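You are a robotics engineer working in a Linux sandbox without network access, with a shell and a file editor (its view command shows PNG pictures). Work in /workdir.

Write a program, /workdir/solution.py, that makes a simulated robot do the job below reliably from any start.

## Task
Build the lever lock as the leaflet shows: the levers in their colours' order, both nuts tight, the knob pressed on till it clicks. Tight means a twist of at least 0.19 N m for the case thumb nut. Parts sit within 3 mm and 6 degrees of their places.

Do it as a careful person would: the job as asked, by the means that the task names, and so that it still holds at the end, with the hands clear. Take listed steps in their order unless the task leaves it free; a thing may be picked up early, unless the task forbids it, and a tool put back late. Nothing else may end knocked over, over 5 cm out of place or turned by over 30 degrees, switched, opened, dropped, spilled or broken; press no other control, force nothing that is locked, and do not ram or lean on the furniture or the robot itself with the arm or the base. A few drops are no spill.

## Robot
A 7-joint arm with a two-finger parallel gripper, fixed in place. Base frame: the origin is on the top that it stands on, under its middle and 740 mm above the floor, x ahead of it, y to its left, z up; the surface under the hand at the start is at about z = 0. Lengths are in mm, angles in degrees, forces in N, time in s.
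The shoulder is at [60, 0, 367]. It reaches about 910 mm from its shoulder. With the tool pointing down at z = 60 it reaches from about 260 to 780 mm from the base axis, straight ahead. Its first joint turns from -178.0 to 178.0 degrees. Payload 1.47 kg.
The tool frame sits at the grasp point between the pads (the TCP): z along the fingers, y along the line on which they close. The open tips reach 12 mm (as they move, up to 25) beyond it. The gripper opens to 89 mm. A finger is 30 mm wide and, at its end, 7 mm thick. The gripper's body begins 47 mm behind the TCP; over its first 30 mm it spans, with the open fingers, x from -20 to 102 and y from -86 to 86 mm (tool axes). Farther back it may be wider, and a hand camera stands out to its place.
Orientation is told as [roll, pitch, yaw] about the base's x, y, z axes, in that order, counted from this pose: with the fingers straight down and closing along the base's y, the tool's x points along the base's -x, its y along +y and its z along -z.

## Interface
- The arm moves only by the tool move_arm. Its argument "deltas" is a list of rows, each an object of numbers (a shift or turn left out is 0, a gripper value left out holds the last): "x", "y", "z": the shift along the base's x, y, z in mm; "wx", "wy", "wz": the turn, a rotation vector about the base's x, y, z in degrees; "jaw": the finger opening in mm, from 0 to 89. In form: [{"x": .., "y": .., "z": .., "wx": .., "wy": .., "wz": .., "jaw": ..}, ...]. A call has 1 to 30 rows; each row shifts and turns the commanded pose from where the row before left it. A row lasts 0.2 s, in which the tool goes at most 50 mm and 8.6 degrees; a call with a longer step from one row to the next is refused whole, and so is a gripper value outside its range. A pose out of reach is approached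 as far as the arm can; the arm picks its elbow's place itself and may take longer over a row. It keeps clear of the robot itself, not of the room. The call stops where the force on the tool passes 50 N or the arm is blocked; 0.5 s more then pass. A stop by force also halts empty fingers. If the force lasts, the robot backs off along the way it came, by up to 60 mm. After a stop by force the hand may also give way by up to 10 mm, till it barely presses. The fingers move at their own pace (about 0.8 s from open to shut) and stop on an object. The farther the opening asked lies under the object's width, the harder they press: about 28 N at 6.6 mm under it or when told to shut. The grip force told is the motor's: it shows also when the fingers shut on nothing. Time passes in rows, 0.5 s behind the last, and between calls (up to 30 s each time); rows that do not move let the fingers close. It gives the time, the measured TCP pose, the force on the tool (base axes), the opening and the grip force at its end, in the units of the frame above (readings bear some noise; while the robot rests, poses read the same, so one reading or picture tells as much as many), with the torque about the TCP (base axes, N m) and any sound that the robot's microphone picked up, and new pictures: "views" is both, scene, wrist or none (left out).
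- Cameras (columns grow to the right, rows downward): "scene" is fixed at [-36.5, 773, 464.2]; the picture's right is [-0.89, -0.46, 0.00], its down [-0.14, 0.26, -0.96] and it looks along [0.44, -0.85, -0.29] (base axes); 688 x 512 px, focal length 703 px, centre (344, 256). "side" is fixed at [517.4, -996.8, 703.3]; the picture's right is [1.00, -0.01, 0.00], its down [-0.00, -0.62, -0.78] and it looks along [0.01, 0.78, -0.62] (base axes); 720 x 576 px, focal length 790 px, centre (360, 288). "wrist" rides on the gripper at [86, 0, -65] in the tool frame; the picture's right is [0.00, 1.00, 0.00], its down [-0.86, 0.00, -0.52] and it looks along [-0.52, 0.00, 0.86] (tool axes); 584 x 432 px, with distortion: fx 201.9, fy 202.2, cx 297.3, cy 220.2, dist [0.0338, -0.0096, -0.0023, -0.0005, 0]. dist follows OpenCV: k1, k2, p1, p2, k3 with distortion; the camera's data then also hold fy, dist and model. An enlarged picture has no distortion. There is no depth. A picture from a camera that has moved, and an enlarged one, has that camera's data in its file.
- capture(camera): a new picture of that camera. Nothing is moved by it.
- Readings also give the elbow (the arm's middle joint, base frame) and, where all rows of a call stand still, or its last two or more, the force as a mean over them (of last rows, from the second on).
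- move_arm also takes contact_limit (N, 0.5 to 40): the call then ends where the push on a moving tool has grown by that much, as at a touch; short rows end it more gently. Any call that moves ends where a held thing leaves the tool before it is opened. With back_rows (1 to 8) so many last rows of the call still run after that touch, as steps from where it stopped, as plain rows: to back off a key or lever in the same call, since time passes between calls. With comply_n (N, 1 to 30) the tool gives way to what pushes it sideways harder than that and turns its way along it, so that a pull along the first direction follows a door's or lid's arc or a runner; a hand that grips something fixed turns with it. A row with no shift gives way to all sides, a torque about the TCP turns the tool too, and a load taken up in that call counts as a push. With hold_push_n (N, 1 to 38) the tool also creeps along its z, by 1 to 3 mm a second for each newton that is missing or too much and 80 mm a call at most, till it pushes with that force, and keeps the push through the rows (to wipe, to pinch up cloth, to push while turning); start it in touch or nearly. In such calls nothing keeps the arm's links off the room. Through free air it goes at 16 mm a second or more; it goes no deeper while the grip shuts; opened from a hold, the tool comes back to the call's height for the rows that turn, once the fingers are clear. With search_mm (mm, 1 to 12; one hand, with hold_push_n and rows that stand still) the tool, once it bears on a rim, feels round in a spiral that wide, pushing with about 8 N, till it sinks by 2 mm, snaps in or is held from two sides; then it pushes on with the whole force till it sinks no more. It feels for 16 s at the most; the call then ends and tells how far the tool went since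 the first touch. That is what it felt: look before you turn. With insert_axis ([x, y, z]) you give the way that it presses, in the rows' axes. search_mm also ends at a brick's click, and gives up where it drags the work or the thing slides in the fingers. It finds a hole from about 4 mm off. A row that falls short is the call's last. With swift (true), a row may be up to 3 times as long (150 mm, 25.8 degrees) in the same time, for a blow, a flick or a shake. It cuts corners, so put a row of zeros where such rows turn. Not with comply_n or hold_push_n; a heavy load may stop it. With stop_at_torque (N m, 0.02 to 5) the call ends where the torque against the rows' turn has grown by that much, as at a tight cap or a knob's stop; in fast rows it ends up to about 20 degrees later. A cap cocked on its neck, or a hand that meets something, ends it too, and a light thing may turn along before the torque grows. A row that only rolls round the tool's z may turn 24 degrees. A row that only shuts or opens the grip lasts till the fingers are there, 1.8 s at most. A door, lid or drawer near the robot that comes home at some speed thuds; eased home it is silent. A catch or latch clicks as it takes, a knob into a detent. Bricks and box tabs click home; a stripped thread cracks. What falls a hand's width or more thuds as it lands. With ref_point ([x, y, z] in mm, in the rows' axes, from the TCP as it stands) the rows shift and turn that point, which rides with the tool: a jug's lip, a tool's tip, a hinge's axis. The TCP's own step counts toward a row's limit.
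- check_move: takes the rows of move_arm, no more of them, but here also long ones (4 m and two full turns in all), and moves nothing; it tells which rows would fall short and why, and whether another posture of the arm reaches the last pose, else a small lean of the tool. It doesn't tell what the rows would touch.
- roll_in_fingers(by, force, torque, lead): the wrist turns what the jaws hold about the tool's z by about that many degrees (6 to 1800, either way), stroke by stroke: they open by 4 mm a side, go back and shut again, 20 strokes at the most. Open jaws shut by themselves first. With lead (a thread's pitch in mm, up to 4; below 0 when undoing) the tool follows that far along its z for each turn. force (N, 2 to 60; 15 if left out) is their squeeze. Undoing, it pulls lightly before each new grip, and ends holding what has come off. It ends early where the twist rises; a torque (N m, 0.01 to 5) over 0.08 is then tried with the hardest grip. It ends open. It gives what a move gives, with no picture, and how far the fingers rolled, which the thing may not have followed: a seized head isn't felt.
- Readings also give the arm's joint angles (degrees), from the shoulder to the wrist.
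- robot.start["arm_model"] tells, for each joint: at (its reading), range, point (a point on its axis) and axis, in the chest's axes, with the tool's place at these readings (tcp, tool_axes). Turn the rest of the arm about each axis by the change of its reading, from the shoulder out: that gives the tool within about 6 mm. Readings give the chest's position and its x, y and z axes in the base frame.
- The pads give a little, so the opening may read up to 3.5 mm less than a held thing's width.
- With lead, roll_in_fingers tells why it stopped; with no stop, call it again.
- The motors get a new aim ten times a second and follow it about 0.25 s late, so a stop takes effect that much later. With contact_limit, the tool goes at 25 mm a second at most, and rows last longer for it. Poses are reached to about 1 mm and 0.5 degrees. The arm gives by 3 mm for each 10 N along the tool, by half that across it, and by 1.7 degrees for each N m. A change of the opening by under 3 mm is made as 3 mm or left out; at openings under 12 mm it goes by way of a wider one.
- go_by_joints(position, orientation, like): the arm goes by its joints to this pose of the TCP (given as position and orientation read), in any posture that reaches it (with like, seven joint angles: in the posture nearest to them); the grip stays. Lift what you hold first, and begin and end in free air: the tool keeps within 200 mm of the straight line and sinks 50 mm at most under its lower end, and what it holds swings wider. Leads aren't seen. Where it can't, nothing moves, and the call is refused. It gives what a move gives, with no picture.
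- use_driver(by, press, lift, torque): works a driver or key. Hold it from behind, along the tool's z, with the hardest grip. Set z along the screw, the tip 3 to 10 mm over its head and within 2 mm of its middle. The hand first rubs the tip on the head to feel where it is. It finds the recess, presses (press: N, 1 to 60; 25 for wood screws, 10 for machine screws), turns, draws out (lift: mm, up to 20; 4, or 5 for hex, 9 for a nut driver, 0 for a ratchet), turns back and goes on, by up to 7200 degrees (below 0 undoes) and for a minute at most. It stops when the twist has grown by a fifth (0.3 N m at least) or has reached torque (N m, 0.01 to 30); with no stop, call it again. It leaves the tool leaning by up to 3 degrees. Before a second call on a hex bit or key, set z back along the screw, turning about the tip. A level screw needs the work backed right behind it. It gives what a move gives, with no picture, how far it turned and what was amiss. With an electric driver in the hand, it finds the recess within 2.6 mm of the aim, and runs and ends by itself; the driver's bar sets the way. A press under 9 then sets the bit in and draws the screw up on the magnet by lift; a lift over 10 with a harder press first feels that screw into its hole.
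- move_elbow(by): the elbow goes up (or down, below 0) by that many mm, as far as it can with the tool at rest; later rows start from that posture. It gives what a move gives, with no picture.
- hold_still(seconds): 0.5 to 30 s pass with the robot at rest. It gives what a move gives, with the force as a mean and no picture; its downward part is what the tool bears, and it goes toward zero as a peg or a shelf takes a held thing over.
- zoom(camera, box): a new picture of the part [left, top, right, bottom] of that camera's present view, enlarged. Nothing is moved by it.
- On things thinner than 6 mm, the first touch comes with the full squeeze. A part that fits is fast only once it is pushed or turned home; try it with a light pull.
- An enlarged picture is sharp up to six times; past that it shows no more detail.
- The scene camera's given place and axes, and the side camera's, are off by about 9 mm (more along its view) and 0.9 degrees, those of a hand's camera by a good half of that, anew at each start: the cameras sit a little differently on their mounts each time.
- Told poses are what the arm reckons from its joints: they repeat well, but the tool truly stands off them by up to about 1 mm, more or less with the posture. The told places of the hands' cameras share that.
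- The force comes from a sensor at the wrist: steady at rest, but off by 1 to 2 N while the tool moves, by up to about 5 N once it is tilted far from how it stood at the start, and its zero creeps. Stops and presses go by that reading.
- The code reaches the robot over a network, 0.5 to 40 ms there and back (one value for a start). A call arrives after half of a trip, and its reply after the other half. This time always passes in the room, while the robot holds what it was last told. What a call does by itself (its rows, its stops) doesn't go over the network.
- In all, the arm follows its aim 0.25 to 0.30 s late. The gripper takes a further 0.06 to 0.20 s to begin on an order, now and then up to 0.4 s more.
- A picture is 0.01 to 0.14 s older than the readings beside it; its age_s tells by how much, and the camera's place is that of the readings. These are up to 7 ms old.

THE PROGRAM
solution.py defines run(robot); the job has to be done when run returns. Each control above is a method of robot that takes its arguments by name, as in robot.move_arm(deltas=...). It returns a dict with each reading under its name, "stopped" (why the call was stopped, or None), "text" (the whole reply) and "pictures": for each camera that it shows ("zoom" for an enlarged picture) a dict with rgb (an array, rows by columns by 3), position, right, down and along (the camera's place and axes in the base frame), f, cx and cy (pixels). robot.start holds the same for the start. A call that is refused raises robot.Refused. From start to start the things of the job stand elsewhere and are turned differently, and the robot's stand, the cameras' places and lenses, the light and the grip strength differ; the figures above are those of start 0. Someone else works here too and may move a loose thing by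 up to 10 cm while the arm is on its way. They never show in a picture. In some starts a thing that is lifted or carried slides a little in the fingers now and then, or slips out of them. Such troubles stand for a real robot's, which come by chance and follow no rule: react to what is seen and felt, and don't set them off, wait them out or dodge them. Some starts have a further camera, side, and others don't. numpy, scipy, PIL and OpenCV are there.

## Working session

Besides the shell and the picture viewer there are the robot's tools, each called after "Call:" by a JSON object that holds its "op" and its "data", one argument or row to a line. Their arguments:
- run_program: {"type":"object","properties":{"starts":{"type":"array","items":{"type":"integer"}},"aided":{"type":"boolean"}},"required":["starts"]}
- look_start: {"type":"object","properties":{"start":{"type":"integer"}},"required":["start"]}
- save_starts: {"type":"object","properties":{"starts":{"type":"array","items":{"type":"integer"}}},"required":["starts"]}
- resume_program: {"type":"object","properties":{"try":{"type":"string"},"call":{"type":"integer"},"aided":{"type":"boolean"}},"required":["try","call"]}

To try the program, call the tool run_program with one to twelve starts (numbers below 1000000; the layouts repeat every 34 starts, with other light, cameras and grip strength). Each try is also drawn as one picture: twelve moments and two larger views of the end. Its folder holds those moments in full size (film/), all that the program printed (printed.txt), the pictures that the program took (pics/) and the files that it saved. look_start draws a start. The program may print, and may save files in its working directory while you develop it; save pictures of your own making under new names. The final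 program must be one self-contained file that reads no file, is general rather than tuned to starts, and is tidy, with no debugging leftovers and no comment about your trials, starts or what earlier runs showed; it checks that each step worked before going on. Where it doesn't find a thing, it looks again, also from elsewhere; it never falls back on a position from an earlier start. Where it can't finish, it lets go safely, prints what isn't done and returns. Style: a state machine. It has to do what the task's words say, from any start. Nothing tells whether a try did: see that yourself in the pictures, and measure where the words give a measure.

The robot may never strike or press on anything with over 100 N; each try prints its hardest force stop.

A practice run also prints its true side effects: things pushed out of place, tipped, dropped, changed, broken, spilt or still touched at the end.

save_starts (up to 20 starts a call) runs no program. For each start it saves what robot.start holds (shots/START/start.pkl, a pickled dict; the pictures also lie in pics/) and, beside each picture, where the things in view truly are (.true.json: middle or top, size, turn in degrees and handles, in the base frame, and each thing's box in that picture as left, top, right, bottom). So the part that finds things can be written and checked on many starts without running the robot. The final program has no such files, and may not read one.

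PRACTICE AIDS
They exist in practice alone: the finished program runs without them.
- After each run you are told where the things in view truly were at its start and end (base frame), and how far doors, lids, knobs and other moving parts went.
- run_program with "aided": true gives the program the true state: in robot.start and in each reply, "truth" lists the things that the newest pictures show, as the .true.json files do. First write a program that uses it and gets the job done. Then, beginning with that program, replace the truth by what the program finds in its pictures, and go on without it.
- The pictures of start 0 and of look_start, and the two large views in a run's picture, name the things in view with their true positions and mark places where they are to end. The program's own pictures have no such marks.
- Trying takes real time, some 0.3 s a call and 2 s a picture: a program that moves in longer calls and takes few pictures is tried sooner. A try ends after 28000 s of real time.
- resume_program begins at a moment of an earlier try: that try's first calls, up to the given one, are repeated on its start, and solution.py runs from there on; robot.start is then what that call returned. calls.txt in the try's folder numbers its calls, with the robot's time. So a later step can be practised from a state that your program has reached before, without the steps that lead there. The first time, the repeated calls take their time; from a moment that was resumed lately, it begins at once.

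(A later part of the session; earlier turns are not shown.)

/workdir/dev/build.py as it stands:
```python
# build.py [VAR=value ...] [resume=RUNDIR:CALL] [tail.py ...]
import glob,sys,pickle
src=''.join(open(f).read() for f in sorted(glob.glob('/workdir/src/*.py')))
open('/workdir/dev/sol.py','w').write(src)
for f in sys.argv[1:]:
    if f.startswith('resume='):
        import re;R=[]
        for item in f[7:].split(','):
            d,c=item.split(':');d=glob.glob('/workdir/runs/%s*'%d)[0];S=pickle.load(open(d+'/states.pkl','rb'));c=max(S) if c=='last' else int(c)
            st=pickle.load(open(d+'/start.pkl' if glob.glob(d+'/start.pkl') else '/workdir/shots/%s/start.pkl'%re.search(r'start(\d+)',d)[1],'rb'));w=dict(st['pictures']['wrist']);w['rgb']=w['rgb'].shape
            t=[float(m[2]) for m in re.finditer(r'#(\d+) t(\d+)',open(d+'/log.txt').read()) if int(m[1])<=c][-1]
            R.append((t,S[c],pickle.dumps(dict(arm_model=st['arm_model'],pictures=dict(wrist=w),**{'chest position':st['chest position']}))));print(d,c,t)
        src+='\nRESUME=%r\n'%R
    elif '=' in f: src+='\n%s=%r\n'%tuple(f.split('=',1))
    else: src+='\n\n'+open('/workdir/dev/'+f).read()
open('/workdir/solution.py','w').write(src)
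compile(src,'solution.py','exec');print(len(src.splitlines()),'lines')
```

```bash
cd /workdir && cat src/h_plan.py src/i_work.py
```

```text
# ------------------------------------------------------------------------------------------ planning holds

Grips = namedtuple("Grips", "poses costs width give")   # tool poses in a part's frame that share one orientation
Plan = namedtuple("Plan", "cost grip width give opening target seating")    # give: how much narrower it may turn out
PICK_SPARE, RELEASE_SPARE = 5, 2    # the least by which the fingers stand wider than the part
STEEPEST = 68                       # the most that the tool may lean
HANDY = 540                         # the distance from the shoulder at which it can lean every way


@lru_cache(None)
def grips_of(kind):
    """All the ways to hold a part, each with a cost that grows as the hold gets less sure."""
    families = []
    for handle in kind.handles:
        face = lattice(span(*handle.across, 1.5), span(*handle.up, 1))
        balance = undo(handle.frames[0], kind.shape.balance)[::2]
        places = lattice(span(handle.across[0] - 12, handle.across[1] + 12, 3),
                         handle.depths or np.arange(handle.up[1] - 2.3, handle.up[0] - 24, -2.0))
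        for tilt in range(-180, 180, 10):
            axes = turn(y=-tilt) @ DOWN
            side, along = axes[:3:2, 0], axes[:3:2, 2]
            tips = places + (0, PAD * abs(along[0]))
            deep, off = (tips[:, None] - face) @ along, (face - tips[:, None]) @ side
            patch = (deep > 1.5) & (deep < 28) & (np.abs(off) < PAD - 2.5)
            share = patch / np.maximum(patch.sum(1, keepdims=True), 1)
            middle = share @ face
            spread = np.sum(share * norm(face - middle[:, None]), 1)
            costs = ((2 + kind.mass * norm(middle - balance) / 700) / (spread + 2) + np.abs(np.sum(share * off, 1)) / 25
                     + 4 / np.clip((deep * patch).max(1), 1, 14))
            kept = np.flatnonzero(patch.any(1))
            kept = kept[np.argsort(costs[kept])]
            poses = np.tile(axes, (len(kept), 1, 1))
            poses[:, :3:2, 3] = tips[kept] - along * tip_reach(handle.width)
            families += [Grips(frame @ poses @ hand, costs[kept], handle.width, 4)
                         for frame in handle.frames for hand in spins(180) if len(kept)]
    return families


def pinch(shape, grip):
    """What the pads meet of a part as they close: the place of its middle, its width and the hold's cost."""
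    x, y, z = undo(grip, shape.skin).T
    inside = np.minimum(PAD - np.abs(x), -z)        # how far inside the pads' outline each point lies
    if (inside > 3).sum() < 20:
        return 0.0, 0.0, np.inf
    low, high = y[inside > 0].min(), y[inside > 0].max()
    slant = max(y[inside > 3].min() - low, high - y[inside > 3].max()) / 3
    left, right = (np.c_[x, z][(inside > 0) & (np.abs(y - side) < 0.7)] for side in (low, high))
    skew = KDTree(left).query(right)[0].min() / (high - low + 0.1)
    lever = norm((left.mean(0) + right.mean(0)) / 2 - undo(grip, shape.balance)[::2])
    cost = 1 + 5 * slant + 4 * skew + lever / 12 + 4 / min(inside.max(), 12)
    return (low + high) / 2, high - low, cost if max(slant, skew) < 0.6 and 3 < high - low < 70 else np.inf


def pinches(part, terrain):
    """Ways to take a part as it lies by whatever of it the pads meet; it may turn as they close."""
    shape, families = part.kind.shape, []
    flattest = min(part.pose[:3, :3].T, key=lambda axis: abs(axis[2]))
    for yaw, tilt, aside in lattice(range(0, 360, 15), range(-45, 46, 15), range(-18, 19, 6)):
        tips = shift(*apply(part.pose, shape.balance)) @ turn(z=heading(flattest) + yaw) @ shift(aside, 0, -10)
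        tips = tips @ turn(y=tilt) @ DOWN
        for settled in (False, True):
            middle, width, cost = pinch(shape, inverse(part.pose) @ tips)
            tool = tips @ shift(0, middle, -tip_reach(min(width, 70)))
            if not settled:
                hand = hand_points(round(min(width, 70) + PICK_SPARE))
                tips = shift(z=max(terrain.lifts([tool], hand)[0, 3] + 0.8, 0)) @ tips
        if np.isfinite(cost):
            families.append(Grips((inverse(part.pose) @ tool)[None], np.array([cost]), width, width - 2))
    return families


def fits_between_fingers(shape, grips, width):
    """For each grip, whether nothing of the part but its handle is in the hand's way."""
    skin = shape.skin[::max(1, len(shape.skin) // 900)]
    local = np.abs((skin - grips[:, None, :3, 3]) @ grips[:, :3, :3] + (0, 0, 99))
    x, y, behind = local[..., 0], local[..., 1], tip_reach(width) + 99 - local[..., 2]
    finger = (x < PAD + 1) & (y > width / 2 + 0.6) & (y < width / 2 + 20) & (behind > -0.5)
    return ~(finger | ((behind > 50) & (x < 60))).any(1)


class Planner:
    """Finds a grip that serves both where a part lies and where it is to go."""

    def __init__(self, chain, kit, others, part, refused):
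        self.chain, self.kit, self.others, self.part = chain, kit, others, part
        self.shape, self.refused = part.kind.shape, refused
        self.around = Terrain(kit, others, part.body.middle)
        self.families, self.picks = self.rated(grips_of(part.kind)), {}

    def strain(self, poses):
        """How awkward each tool pose is for the arm; without end where it is out of reach."""
        poses = np.reshape(poses, (-1, 4, 4))
        if not len(poses):
            return np.zeros(0)
        joints, reached = self.chain.solve(poses)
        lean = angle_between(poses[:, :3, 2], -EZ)
        cost = lean / 90 + (lean / 50) ** 2 + 0.4 * (joints[:, 6] / 150) ** 4 + np.maximum(15 - joints[:, 5], 0) / 8
        return np.where(reached & (lean < STEEPEST), cost + 0.3 * (joints[:, 3] < 42), np.inf)

    def rated(self, families):
        """The families of grips that the arm can take where the part lies, each with its strain."""
        fresh = [family for family in families if (self.part.pose @ family.poses[0])[2, 2] < -0.3]
        costs = self.strain([self.part.pose @ family.poses[0] for family in fresh])
        return [(cost, family) for cost, family in zip(costs, fresh) if np.isfinite(cost)]

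    def pickable(self, family):
        """The grips of a family for which there is room where the part lies, their costs and openings."""
        if id(family) not in self.picks:
            hand = hand_points(round(family.width + PICK_SPARE))
            kept = np.flatnonzero(self.around.room(self.part.pose @ family.poses, hand[::9]) >= 0)
            kept = kept[fits_between_fingers(self.shape, family.poses[kept], family.width)]
            kept = np.r_[kept[:110], kept[110::max(len(kept) // 110, 1)]]
            room = self.around.room(self.part.pose @ family.poses[kept], hand)
            kept, room = kept[room >= 0.5], room[room >= 0.5]
            self.picks[id(family)] = (family.poses[kept], family.costs[kept] + 0.8 / room,
                                      family.width + PICK_SPARE + np.minimum(room, 6))
        return self.picks[id(family)]

    def choose(self, options, terrain, drop, spare, seating):
        """The best plan among options of (cost so far, family of grips, the part's pose at the end)."""
        best = None
        for cost, family, target in sorted(options, key=lambda option: option[0] + option[1].costs[0]):
            if not cost + family.costs[0] < (best.cost - 0.15 if best else 99):
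                break
            grips, costs, openings = self.pickable(family)
            if seating and self.part.kind is NUT:
                costs = costs + 99 * (np.abs(grips[:, :2, 2:]).max((1, 2)) > 0.01)
            hand = hand_points(round(family.width + spare))
            lifts = np.maximum(terrain.lifts(target @ grips, hand) + 0.4, 0)[:, 1:]
            fall = np.where(lifts <= drop, 0.5 / ROOMS[2:] + lifts / max(drop, 4), 99).min(1)
            totals = cost + costs + fall
            for index in np.argsort(totals)[:3]:
                ends = np.array([self.part.pose, target]) @ grips[index]
                fresh = not any(np.allclose(ends[0][:3, :3], pose[:3, :3], atol=0.1) for pose in self.refused)
                if totals[index] < (best.cost if best else 99) and fresh and np.isfinite(self.strain(ends)).all():
                    best = Plan(totals[index], grips[index], *family[2:], openings[index], target, seating)
        return best

    def to_seat(self):
        kind, seat = self.part.kind, self.kit @ self.part.seat
        options = [(cost + 0.3 * (number > 0 and not kind.proud), family, seat @ twin)
                   for cost, family in self.families for number, twin in enumerate(kind.twins)
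                   if (twin @ family.poses[0])[2, 2] < (-0.999 if kind is NUT else -0.37)]
        strains = self.strain([target @ family.poses[0] for _, family, target in options])
        options = [(cost + 1.5 * strain, *rest) for (cost, *rest), strain in zip(options, strains)]
        return self.choose(options, Terrain(self.kit, self.others, seat[:3, 3]), kind.drop, RELEASE_SPARE, True)

    def better_ups(self):
        """Directions that may point up as the part is let go so that it comes to lie more upright, with costs."""
        kind, now, ups = self.part.kind, self.part.pose[2, :3], []
        for goal in kind.uprights if min(map(kind.upset, kind.rests)) < 5 else ():
            ups.append((0.0, goal))
            sides = Lathe.spokes(1) if angle_between(goal, now) > 150 else [unit(now * (1, 1, 0))]
            for side in sides if kind.upset(now) > 20 else ():
                way = [goal * np.cos(a) + side * np.sin(a) for a in np.radians(np.arange(6, 150, 6))]
                rests = [self.shape.settled(up) for up in way]
                for up, rest, beyond in zip(way, rests, rests[1:]):
                    if kind.upset(rest) < kind.upset(now) - 30 and angle_between(rest, beyond) < 20:
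                        ups.append((kind.upset(rest) / 15 + angle_between(up, rest) / 12, up))
        return ups

    def free_spot(self):
        """A place at a handy reach, flat and clear far enough around."""
        terrain = Terrain(self.kit, self.others, self.kit[:3, 3], 500, 2.0)
        uneven = cv2.morphologyEx(terrain.heights, cv2.MORPH_GRADIENT, np.ones((3, 3))) > 1
        tall = terrain.heights > MAT_TOP + 2
        spots = apply(self.kit, lattice(span(-280, 300, 10), span(-260, 110, 10), (0,)))
        flat, clear = (2 * cv2.distanceTransform(np.uint8(~mask), cv2.DIST_L2, 3)[terrain.cells(spots)]
                       for mask in (uneven, tall))
        spots[:, 2] = terrain.heights[terrain.cells(spots)]
        costs = (np.abs(norm((spots - SHOULDER)[:, :2]) - HANDY) / 60 + norm(spots - self.part.body.middle) / 300
                 + (spots[:, 2] < 5) * 0.5 + np.maximum(self.shape.radius + 60 - clear, 0) / 15
                 + 99 * ((flat < self.shape.radius + 14) | (spots[:, 2] > MAT_TOP + 2)))
        return spots[costs.argmin()]

    def askew(self, pose):
        """How badly a part is turned for the next grip: it is best like in its seat or, lying down, crosswise."""
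        kind, seat, azimuth = self.part.kind, self.kit @ self.part.seat, heading(pose[:3, 3] - SHOULDER)
        if kind.upset(pose[2, :3]) > 55:
            return abs((turn(z=-azimuth) @ pose)[0, 2])
        seat = turn(z=azimuth - heading(seat[:3, 3] - SHOULDER)) @ seat
        return min(angle_between(seat[:3, 0], pose[:3, :3] @ twin[:3, 0]) for twin in kind.twins) / 120

    def to_table(self, ups, families):
        """A plan that sets the part down on a free spot with one of these directions up."""
        spot, rests, options = self.free_spot(), [], []
        for cost, up in ups:
            pose = aligning(up + 1e-6 * EY, EZ) @ shift(*-self.shape.middle)
            rests.append((cost, shift(z=-apply(pose, self.shape.hull)[:, 2].min()) @ pose))
        for cost, family in families:
            body = np.vstack(hand_boxes(family.width + 6).corners()[6:])
            fitting = [(more + (angle_between(pose[:3, :3] @ family.poses[0][:3, 2], -EZ) / 45) ** 2, pose)
                       for more, pose in rests if apply(pose @ family.poses[0], body)[:, 2].min() > -4]
            options += [(cost + more, family, pose) for more, pose in sorted(fitting, key=lambda pair: pair[0])[:5]]
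        options.sort(key=lambda option: option[0] + option[1].costs[0])
        options = islice((option for option in options[:1500] if len(self.pickable(option[1])[0])), 120)
        options = [(cost, family, shift(*spot) @ spin @ pose) for cost, family, pose in options for spin in spins(30)]
        strains = self.strain([target @ family.poses[0] for _, family, target in options])
        options = [(cost + 0.5 * strain + self.askew(target), family, target)
                   for (cost, family, target), strain in zip(options, strains)]
        return self.choose(options, Terrain(self.kit, self.others, spot), 1.0, 6, False)

    def plan(self):
        """To the seat if a good grip does for that; else to the table, more upright or at least easier to get at."""
        part, up = self.part, self.part.pose[2, :3]
        plans = [self.to_seat()]
        if not any(plan and plan.cost < 5 for plan in plans) and part.kind.upset(up) > 5:
            plans.append(self.to_table(self.better_ups(), self.families))
        best = min(filter(None, plans), key=lambda plan: plan.cost + 1.5 * (not plan.seating), default=None)
        handy = abs(norm((part.body.middle - SHOULDER)[:2]) - HANDY) < 80 and self.askew(part.pose) < 0.6
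        if best is None or (best.cost > 8.5 and not handy):
            return self.to_table([(0, up)], self.families + self.rated(pinches(part, self.around))) or best
        return best


# ---------------------------------------------------------------------------------- moving and looking about

HEADROOM = 58       # nothing that may have been moved unseen stands higher than this


class Failure(Exception):
    """A step did not work."""


def raised(pose, height):
    return shift(z=height) @ pose


def withdrawn(tool, distance):
    """A tool pose drawn back the steepest way that keeps the pads in their planes."""
    return shift(*distance * unit(EZ - tool[2, 1] * tool[:3, 1])) @ tool


def over(pose, terrain, points):
    """A pose raised till the points are well clear of all that is below."""
    return raised(pose, max(terrain.lifts([pose], points)[0, -1] + 10, 0))


def route(start, goal, terrain, points):
    """Poses that lead up from start, round the shoulder at a safe height, and down to the goal."""
    a, b = polar(start), polar(goal)
    length = max(norm(goal[:3, 3] - start[:3, 3]), 2.4 * norm((b - a)[3:]))
    legs = int(np.clip(length / 70, 1, 8))
    steps = 1 + int(length / 12 / legs)
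    way = np.linspace(a, b, legs * steps + 1)
    rise = terrain.lifts([from_polar(*at) for at in way], points)[:, -1] + 10
    safe = maximum_filter1d(np.where(rise > 0, way[:, 2] + rise, 0), 2 * steps + 1)[::steps]
    way = way[::steps]
    way[:, 2] = np.maximum(way[:, 2], np.minimum(np.maximum.accumulate(safe), np.maximum.accumulate(safe[::-1])[::-1]))
    return [from_polar(*at) for at in way] + [goal]


class Worker:
    """Travels and looks, clear of everything that is known to stand around."""

    def __init__(self, robot):
        self.arm = Arm(robot)
        self.kit = None
        self.parts = parts_list()
        self.part = None            # the part in work
        self.held = None            # its pose in the tool's frame while the fingers hold it
        self.held_width = 0.0

    def bodies(self, without=None):
        fixed = [] if self.kit is None else [Body(CASE, self.kit), Body(HOLDERS, self.kit)]
        return fixed + [part.body for part in self.parts if part is not without and part.pose is not None]

    def overall(self, without=None):
        terrain = Terrain(self.kit, self.bodies(without if self.held is None else self.part), 400 * EX, 900, 2.0)
        terrain.heights[1:-1, 1:-1] = np.maximum(terrain.heights[1:-1, 1:-1], HEADROOM - 10)
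        return terrain

    def outline(self, opening=0, held=None):
        """Points on the hand and on what it holds, in the tool's frame."""
        points, held = hand_points(round(opening or self.arm.opening)), self.held if held is None else held
        return points if held is None else np.vstack([points, apply(held, self.part.kind.shape.skin)])

    def travel(self, goal, then=(), jaw=None):
        """Goes to a pose in free air if the arm can, and can then go on through further poses."""
        arm, terrain, points = self.arm, self.overall(), self.outline(max(self.arm.opening, jaw or 0))
        if arm.flipped and self.held is None:
            spot = from_polar(heading(apply(self.kit, (-60, -200, 0)) - SHOULDER), 430, 240, 0)
            arm.move(*route(raised(arm.aim, max(240 - arm.aim[2, 3], 0)), spot, terrain, points))
            arm.go_by_joints(spot)
        path = route(arm.aim, goal, terrain, points)
        if not arm.chain.solve(path + list(then))[1].all():
            return False
        if not arm.can_follow(path + list(then)):
            arm.raise_elbow()
            if not arm.can_follow(path + list(then)):
                return False
        if not arm.move(*path, jaw=jaw, rest=2, stride=48 if self.held is None else 30):
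            self.check_grip()
            raise Failure("the arm was stopped on its way")
        return True

    def rise(self):
        """Goes straight up till the hand is clear of everything."""
        self.grope(over(self.arm.aim, self.overall(), self.outline(WIDE_OPEN)), 25, 5)

    def viewpoints(self, point, distance):
        """Tool poses that the arm can take to look at a point, and their lines of sight."""
        poses, sights = [], []
        for roll, lean, slant in lattice(range(-135, 136, 45), (-16, 0, 18, 36), np.radians((10, 26))):
            axes = from_polar(heading(point - SHOULDER), 0, 0, roll, 0, -lean)[:3, :3]
            sights.append(axes @ (-np.sin(slant), 0, np.cos(slant)))
            poses.append(rigid(axes, point - distance * sights[-1] - axes @ CAMERA[:3, 3]))
        poses, sights = np.array(poses), np.array(sights)
        joints, good = self.arm.chain.solve(poses)
        good &= (joints[:, 5] > 12) & (self.overall().room(poses, hand_points(WIDE_OPEN), 10) >= 10)
        return poses[good], sights[good]

    def face(self, point, distances, preference):
        """Goes to the viewpoint that the preference, a cost of its polar pose and line of sight, likes best."""
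        options, roll = [], polar(self.arm.aim)[3]
        for distance in distances:
            options += [(preference(polar(pose), sight) + abs(polar(pose)[3] - roll) / 20 + distance / 4, pose, sight)
                        for pose, sight in zip(*self.viewpoints(point, distance))]
        for _, pose, sight in sorted(options, key=lambda option: option[0])[:6]:
            if self.travel(pose, jaw=WIDE_OPEN):
                return sight
        return None

    def overview(self, point, tile, aside=0):
        """Four views that together show the table around a point, from above it or a little aside."""
        def preference(at, sight):
            return angle_between(sight, -EZ) + (380 - at[2]) / 3

        if self.face(point + aside, (230 + tile, 190 + tile), preference) is None:
            return []
        across, along = unit(self.arm.tool[:3, 1] * (1, 1, 0)), unit(np.cross(self.arm.tool[:3, 1], EZ))
        return [self.arm.zoom(point + 1.35 * tile * a * across + tile * b * along, 1.1 * tile)
                for a, b in lattice((-1, 1), (-1, 1))]

    def close_ups(self, body, count, margin):
        """Close views of a body from several sides."""
        views, sights = [], []

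        def preference(at, sight):
            apart = min([angle_between(sight, other) for other in sights] + [45])
            return max(angle_between(sight, -EZ), 25) - 2 * apart

        for _ in range(count):
            sight = self.face(body.middle, (165, 200, 250), preference)
            if sight is not None:
                sights.append(sight)
                views.append(self.arm.zoom(body.hull, margin))
        return views

    def examine(self, kind, pose, others, trusting=False):
        """Looks closely at the place where a part is thought to be; tells its best fit there and the views."""
        body = Body(kind.shape, pose)
        views = self.close_ups(body, 2, 16)
        if not views:
            return Fit(pose, 0.0, 0.0), views
        for view in () if trusting else views:
            view.claim([Body(BARE_MAT, self.kit), *others])
        place = undo(self.kit, body.middle)
        relief = Relief([[view] for view in views], place[:2] - 22, place[:2] + 22, self.kit)
        level = max(body.hull[:, 2].min() - self.kit[2, 3], 0)
        guesses = next(relief.search(kind.shape, kind.rests, (level,), 1, len(kind.rests)))
        fit = best_fit(kind, [pose] + guesses, views, others, self.kit, 0.2)
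        return fit._replace(pose=kind.nearest(fit.pose, pose)), views

    def grope(self, goal, limit=3.0, stride=1.5):
        """A slow move that ends at a touch; tells whether it got to the goal."""
        arrived = self.arm.move(goal, stride=stride, swing=2, contact_limit=limit)
        self.check_grip()
        return arrived

    def check_grip(self):
        if self.held is not None and (abs(self.arm.opening - self.held_width) > 4 or not self.holding()):
            self.held_width = self.arm.opening
            raise Failure(f"the {self.part.name} slipped")

    def holding(self):
        return self.held is not None and self.arm.opening > 1.5

    def check_hold(self):
        """Finds how the part sits in the fingers by now; tells whether that could be seen."""
        guess = Body(self.part.kind.shape, self.arm.tool @ self.held)
        fit = fit_in_hand(guess, self.arm.zoom(guess.hull, 8), self.bodies(self.part), self.arm.tool)
        if fit.score > FAINT:
            self.held = inverse(self.arm.tool) @ fit.pose
        return fit.score > FAINT

    def check_kit(self, point):
        """The kit's pose as it shows from where the hand is now. If it has been pushed, what is built goes along."""
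        view, case = self.arm.zoom(point, 50), Body(CASE, self.kit)
        others = self.bodies(self.part)[2:]
        others.append(self.part.body if self.held is None else Body(self.part.kind.shape, self.arm.tool @ self.held))
        fit = refine(case, [view], others, (0.5, 0.5, 0.25, 0.03, 0.03, 0.08), reach=1.4, most=4000)
        pushed = refine(case, [view], others, (4, 4, 0.25, 0.03, 0.03, 1.5), reach=6, most=4000)
        if pushed.score > max(fit.score + 0.08, 0.3):
            for part in self.parts:
                if part.done:
                    part.pose = pushed.pose @ inverse(self.kit) @ part.pose
            self.kit = pushed.pose
            return self.kit
        return fit.pose if fit.score > FAINT else self.kit
```

```bash
cd /workdir && python3 dev/build.py t_log.py && cat dev/t_log.py dev/S
```

```text
2225 lines
# ---- development tail: logs states and calls, saves overlays and resumable states
import pickle,time,traceback,os
STOP=globals().get('STOP');RESUME=globals().get('RESUME');LOG=open('log.txt','w');CALLS=[0];JOB=[None]
def log(*a): print(*a,file=LOG,flush=True)
def r1(v,n=1): return str(np.round(np.asarray(v,float),n).tolist()).replace(', ',' ')
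def pack(v): return (cv2.imencode('.jpg',v.rgb,[1,97])[1],v.f,v.centre,v.pose,v.screens.items)
class Spy:
    def __init__(s,r):
        s.r=r;s.start=r.start;s.Refused=r.Refused
        if RESUME:
            now=r.hold_still(seconds=.5);_,s.state,d=min(RESUME,key=lambda x:abs(x[0]+1.5-now['time_s']));d=pickle.loads(d);d['pictures']['wrist']['rgb']=np.zeros(d['pictures']['wrist']['rgb'],np.uint8);s.start={**now,**d}
        pickle.dump({k:s.start[k] if k!='pictures' else dict(wrist=s.start[k]['wrist']) for k in('arm_model','pictures','chest position')},open('start.pkl','wb'))
    def __getattr__(s,n):
        def call(**k):
            CALLS[0]+=1;o=getattr(s.r,n)(**k)
            if n=='check_move':
                if 'every row is in reach' not in o['text']: log('    #%d CHECK'%CALLS[0],o['text'][:200])
            elif n!='zoom':
                j=JOB[0];d=k.get('deltas',[]);tot=[sum(r.get(a,0) for r in d) for a in 'xyz']
                p=undo(j.kit,o['position']) if j.kit is not None else o['position']
                log('    #%d t%.0f %s n%d d%s %s-> %s F%s M%s w%.1f'%(CALLS[0],o['time_s'],n[:6],len(d),r1(tot),''.join('%s=%s '%(a[:7],b) for a,b in k.items() if a not in('deltas','position','orientation','like')),r1(p),r1(o['ft_force']),r1(o['wrist_torque'],2),o['width'])+(' j'+r1(o['joint angles'],0).replace('.0','') if len(d)>5 or not d else ''),(o['stopped'] or '').replace('the force on the tool changed by as much as was asked','TOUCH'),*['%s:%s'%(a,b) for a,b in o.items() if a not in s.start and a not in('stopped','text','pictures','truth') and 'mean' not in a and 'joints allow' not in a])
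                for l in o['text'].split('\n'):
                    if any(w in l.lower() for w in('sound','heard','click','thud','crack','leant')): log('      SOUND',l[:150])
                if o['stopped'] and not os.path.exists('stop.txt'): open('stop.txt','w').write(o['text'])
            return o
        return call
FITS=[]
_mv=Arm.move
def mv(s,*p,**k):
    o=_mv(s,*p,**k);j=JOB[0]
    if o and p and j.kit is not None: log('      miss',r1((s.tool-p[-1])[:3,3]@j.kit[:3,:3]))
    return o
Arm.move=mv
def spy_fit(name):
    f=globals()[name]
    def g(*a,**k):
        o=f(*a,**k);j=JOB[0]
        if name=='best_fit':
            if a[5]>.25: return o
            body,views,others=Body(a[0].shape,a[1][0]),a[2],a[3]
        else: body,views,others=a[0],a[1] if isinstance(a[1],list) else [a[1]],a[2]
        fr=a[3] if name=='fit_in_hand' else j.kit
        d=step_between(body.pose,o.pose,body.shape.middle);d=np.r_[d[:3]@fr[:3,:3],d[3:]@fr[:3,:3]]
        log('  F%d %s %s score %.2f seen %d moved %s at %s tilt %.1f'%(len(FITS),name,j.part and j.part.name,o.score,o.seen,r1(d),r1(apply(inverse(j.kit)@o.pose,body.shape.middle)),angle_between(o.pose[:3,2],EZ)))
        shapes=[CASE,HOLDERS]+[p.kind.shape for p in j.parts]
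        pickle.dump((name,shapes.index(body.shape),body.pose,o,[pack(v) for v in views],[(shapes.index(b.shape),b.pose) for b in others],fr,j.kit) if 0 else (name,shapes.index(body.shape),body.pose,tuple(o),[pack(v) for v in views],[(shapes.index(b.shape),b.pose) for b in others],fr,j.kit),open('F%d.pkl'%len(FITS),'wb'));FITS.append(1)
        return o
    globals()[name]=g
for n in('best_fit','fit_in_hand','fit_in_seat'): spy_fit(n)
_ck=Worker.check_kit
def ck(s,p):
    k=s.kit;o=_ck(s,p);log('  kit moved' if s.held is not None else '  kit seen',r1((apply(o,undo(k,p))-p)@k[:3,:3],2),'PUSHED' if s.kit is not k else '(none)' if o is k else '');return o
Worker.check_kit=ck
_sp=sight_parts
SV=[]
def sight_parts(parts,stations,fixed,kit,area,th):
    o=_sp(parts,stations,fixed,kit,area,th);shapes=[CASE,HOLDERS]+[p.kind.shape for p in JOB[0].parts];pickle.dump((kit,([p.name for p in parts],[(shapes.index(b.shape),b.pose) for b in fixed],area,th),[[pack(v) for v in s] for s in stations]),open('survey%d.pkl'%len(SV),'wb'));log('  V%d'%len(SV));SV.append(1)
    for k in dict.fromkeys(p.kind for p in parts): log('  sight',[p.name for p in parts if p.kind is k][0],' '.join('%.2f@%d,%d'%(f.score,*undo(kit,Body(k.shape,f.pose).middle)[:2]) for kk,f in o if kk is k)[:150])
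    return o
def run(robot):
    robot=Spy(robot);job=JOB[0]=Job(robot);state=job.start;states={};t0=time.time();trail=[]
    if RESUME:
        CALLS[0],job.kit,job.arm.mount,P,job.surveys=pickle.loads(robot.state);state=job.next_part;CALLS[0]+=1
        for p,(q,d) in zip(job.parts,P): p.pose,p.done,p.fast=q,d,d
        job.arm.chain.kit=job.kit
    while state:
        n=state.__name__
        if n=='next_part':
            states[CALLS[0]]=pickle.dumps((CALLS[0],job.kit,job.arm.mount,[(p.pose,p.done) for p in job.parts],job.surveys));pickle.dump(states,open('states.pkl','wb'))
            if STOP and any(p.done and p.name==STOP for p in job.parts): state=job.finish;continue
        log('==',n,job.part and job.part.name,'call',CALLS[0],'real %d'%(time.time()-t0))
        if n=='approach':
            pl=job.plan;a,b=polar(job.part.pose@pl.grip),polar(pl.target@pl.grip)
            log('  plan %s cost %.1f w%d/%d tip %s pick r%d roll %d lean %d,%d  end r%d roll %d lean %d,%d tilt %d'%('seat' if pl.seating else 'TABLE',pl.cost,pl.width,pl.opening,r1(apply(pl.grip,(0,0,tip_reach(pl.width)))),*a[[1,3,4,5]],*b[[1,3,4,5]],angle_between(pl.target[:3,2],EZ)))
        if n=='report':
            k=job.kit;print('kit',r1(k[:3,3]),round(heading(k[:3,0]),1)) if k is not None else 0
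        try: state=state()
        except (Failure,robot.Refused) as f:
            log('!! FAILURE',f);state=job.after(f)
        except Exception: log(traceback.format_exc());print(traceback.format_exc()[-600:]);break
#!/usr/bin/env python3
# S RUN : per part: looks(e) picks(p) insertion tries(i) surveys(S) table(T) failures(!), lowest scores
import sys,glob,re
for d in sorted(glob.glob('/workdir/runs/%s*'%sys.argv[1])):
    out={};cur='-';real=0
    try: L=open(d+'/log.txt').read().splitlines()
    except: continue
    for l in L:
        m=re.match(r'== (\w+) (.*) call (\d+) real (\d+)',l)
        if m:
            st,p,c,real=m.groups()
            if st!='next_part': cur=p.replace(' lever','').replace(' bolt','')[:6]
            out[cur]=out.get(cur,'')+{'survey':'S','inspect':'e','pick':'p','park':'P','set_down':'T','tighten':'t','press':'k'}.get(st,'')
        elif l.startswith('  kit moved'): out[cur]+='i'
        elif l.startswith('!!'): out[cur]+='!%s '%c
        elif l.startswith('Traceback'): out[cur]+='CRASH'
    print(d.split('/')[-1],'real',real,' '.join('%s:%s'%(k,v) for k,v in out.items() if v not in('epi','S','','epit','epik') ))
```

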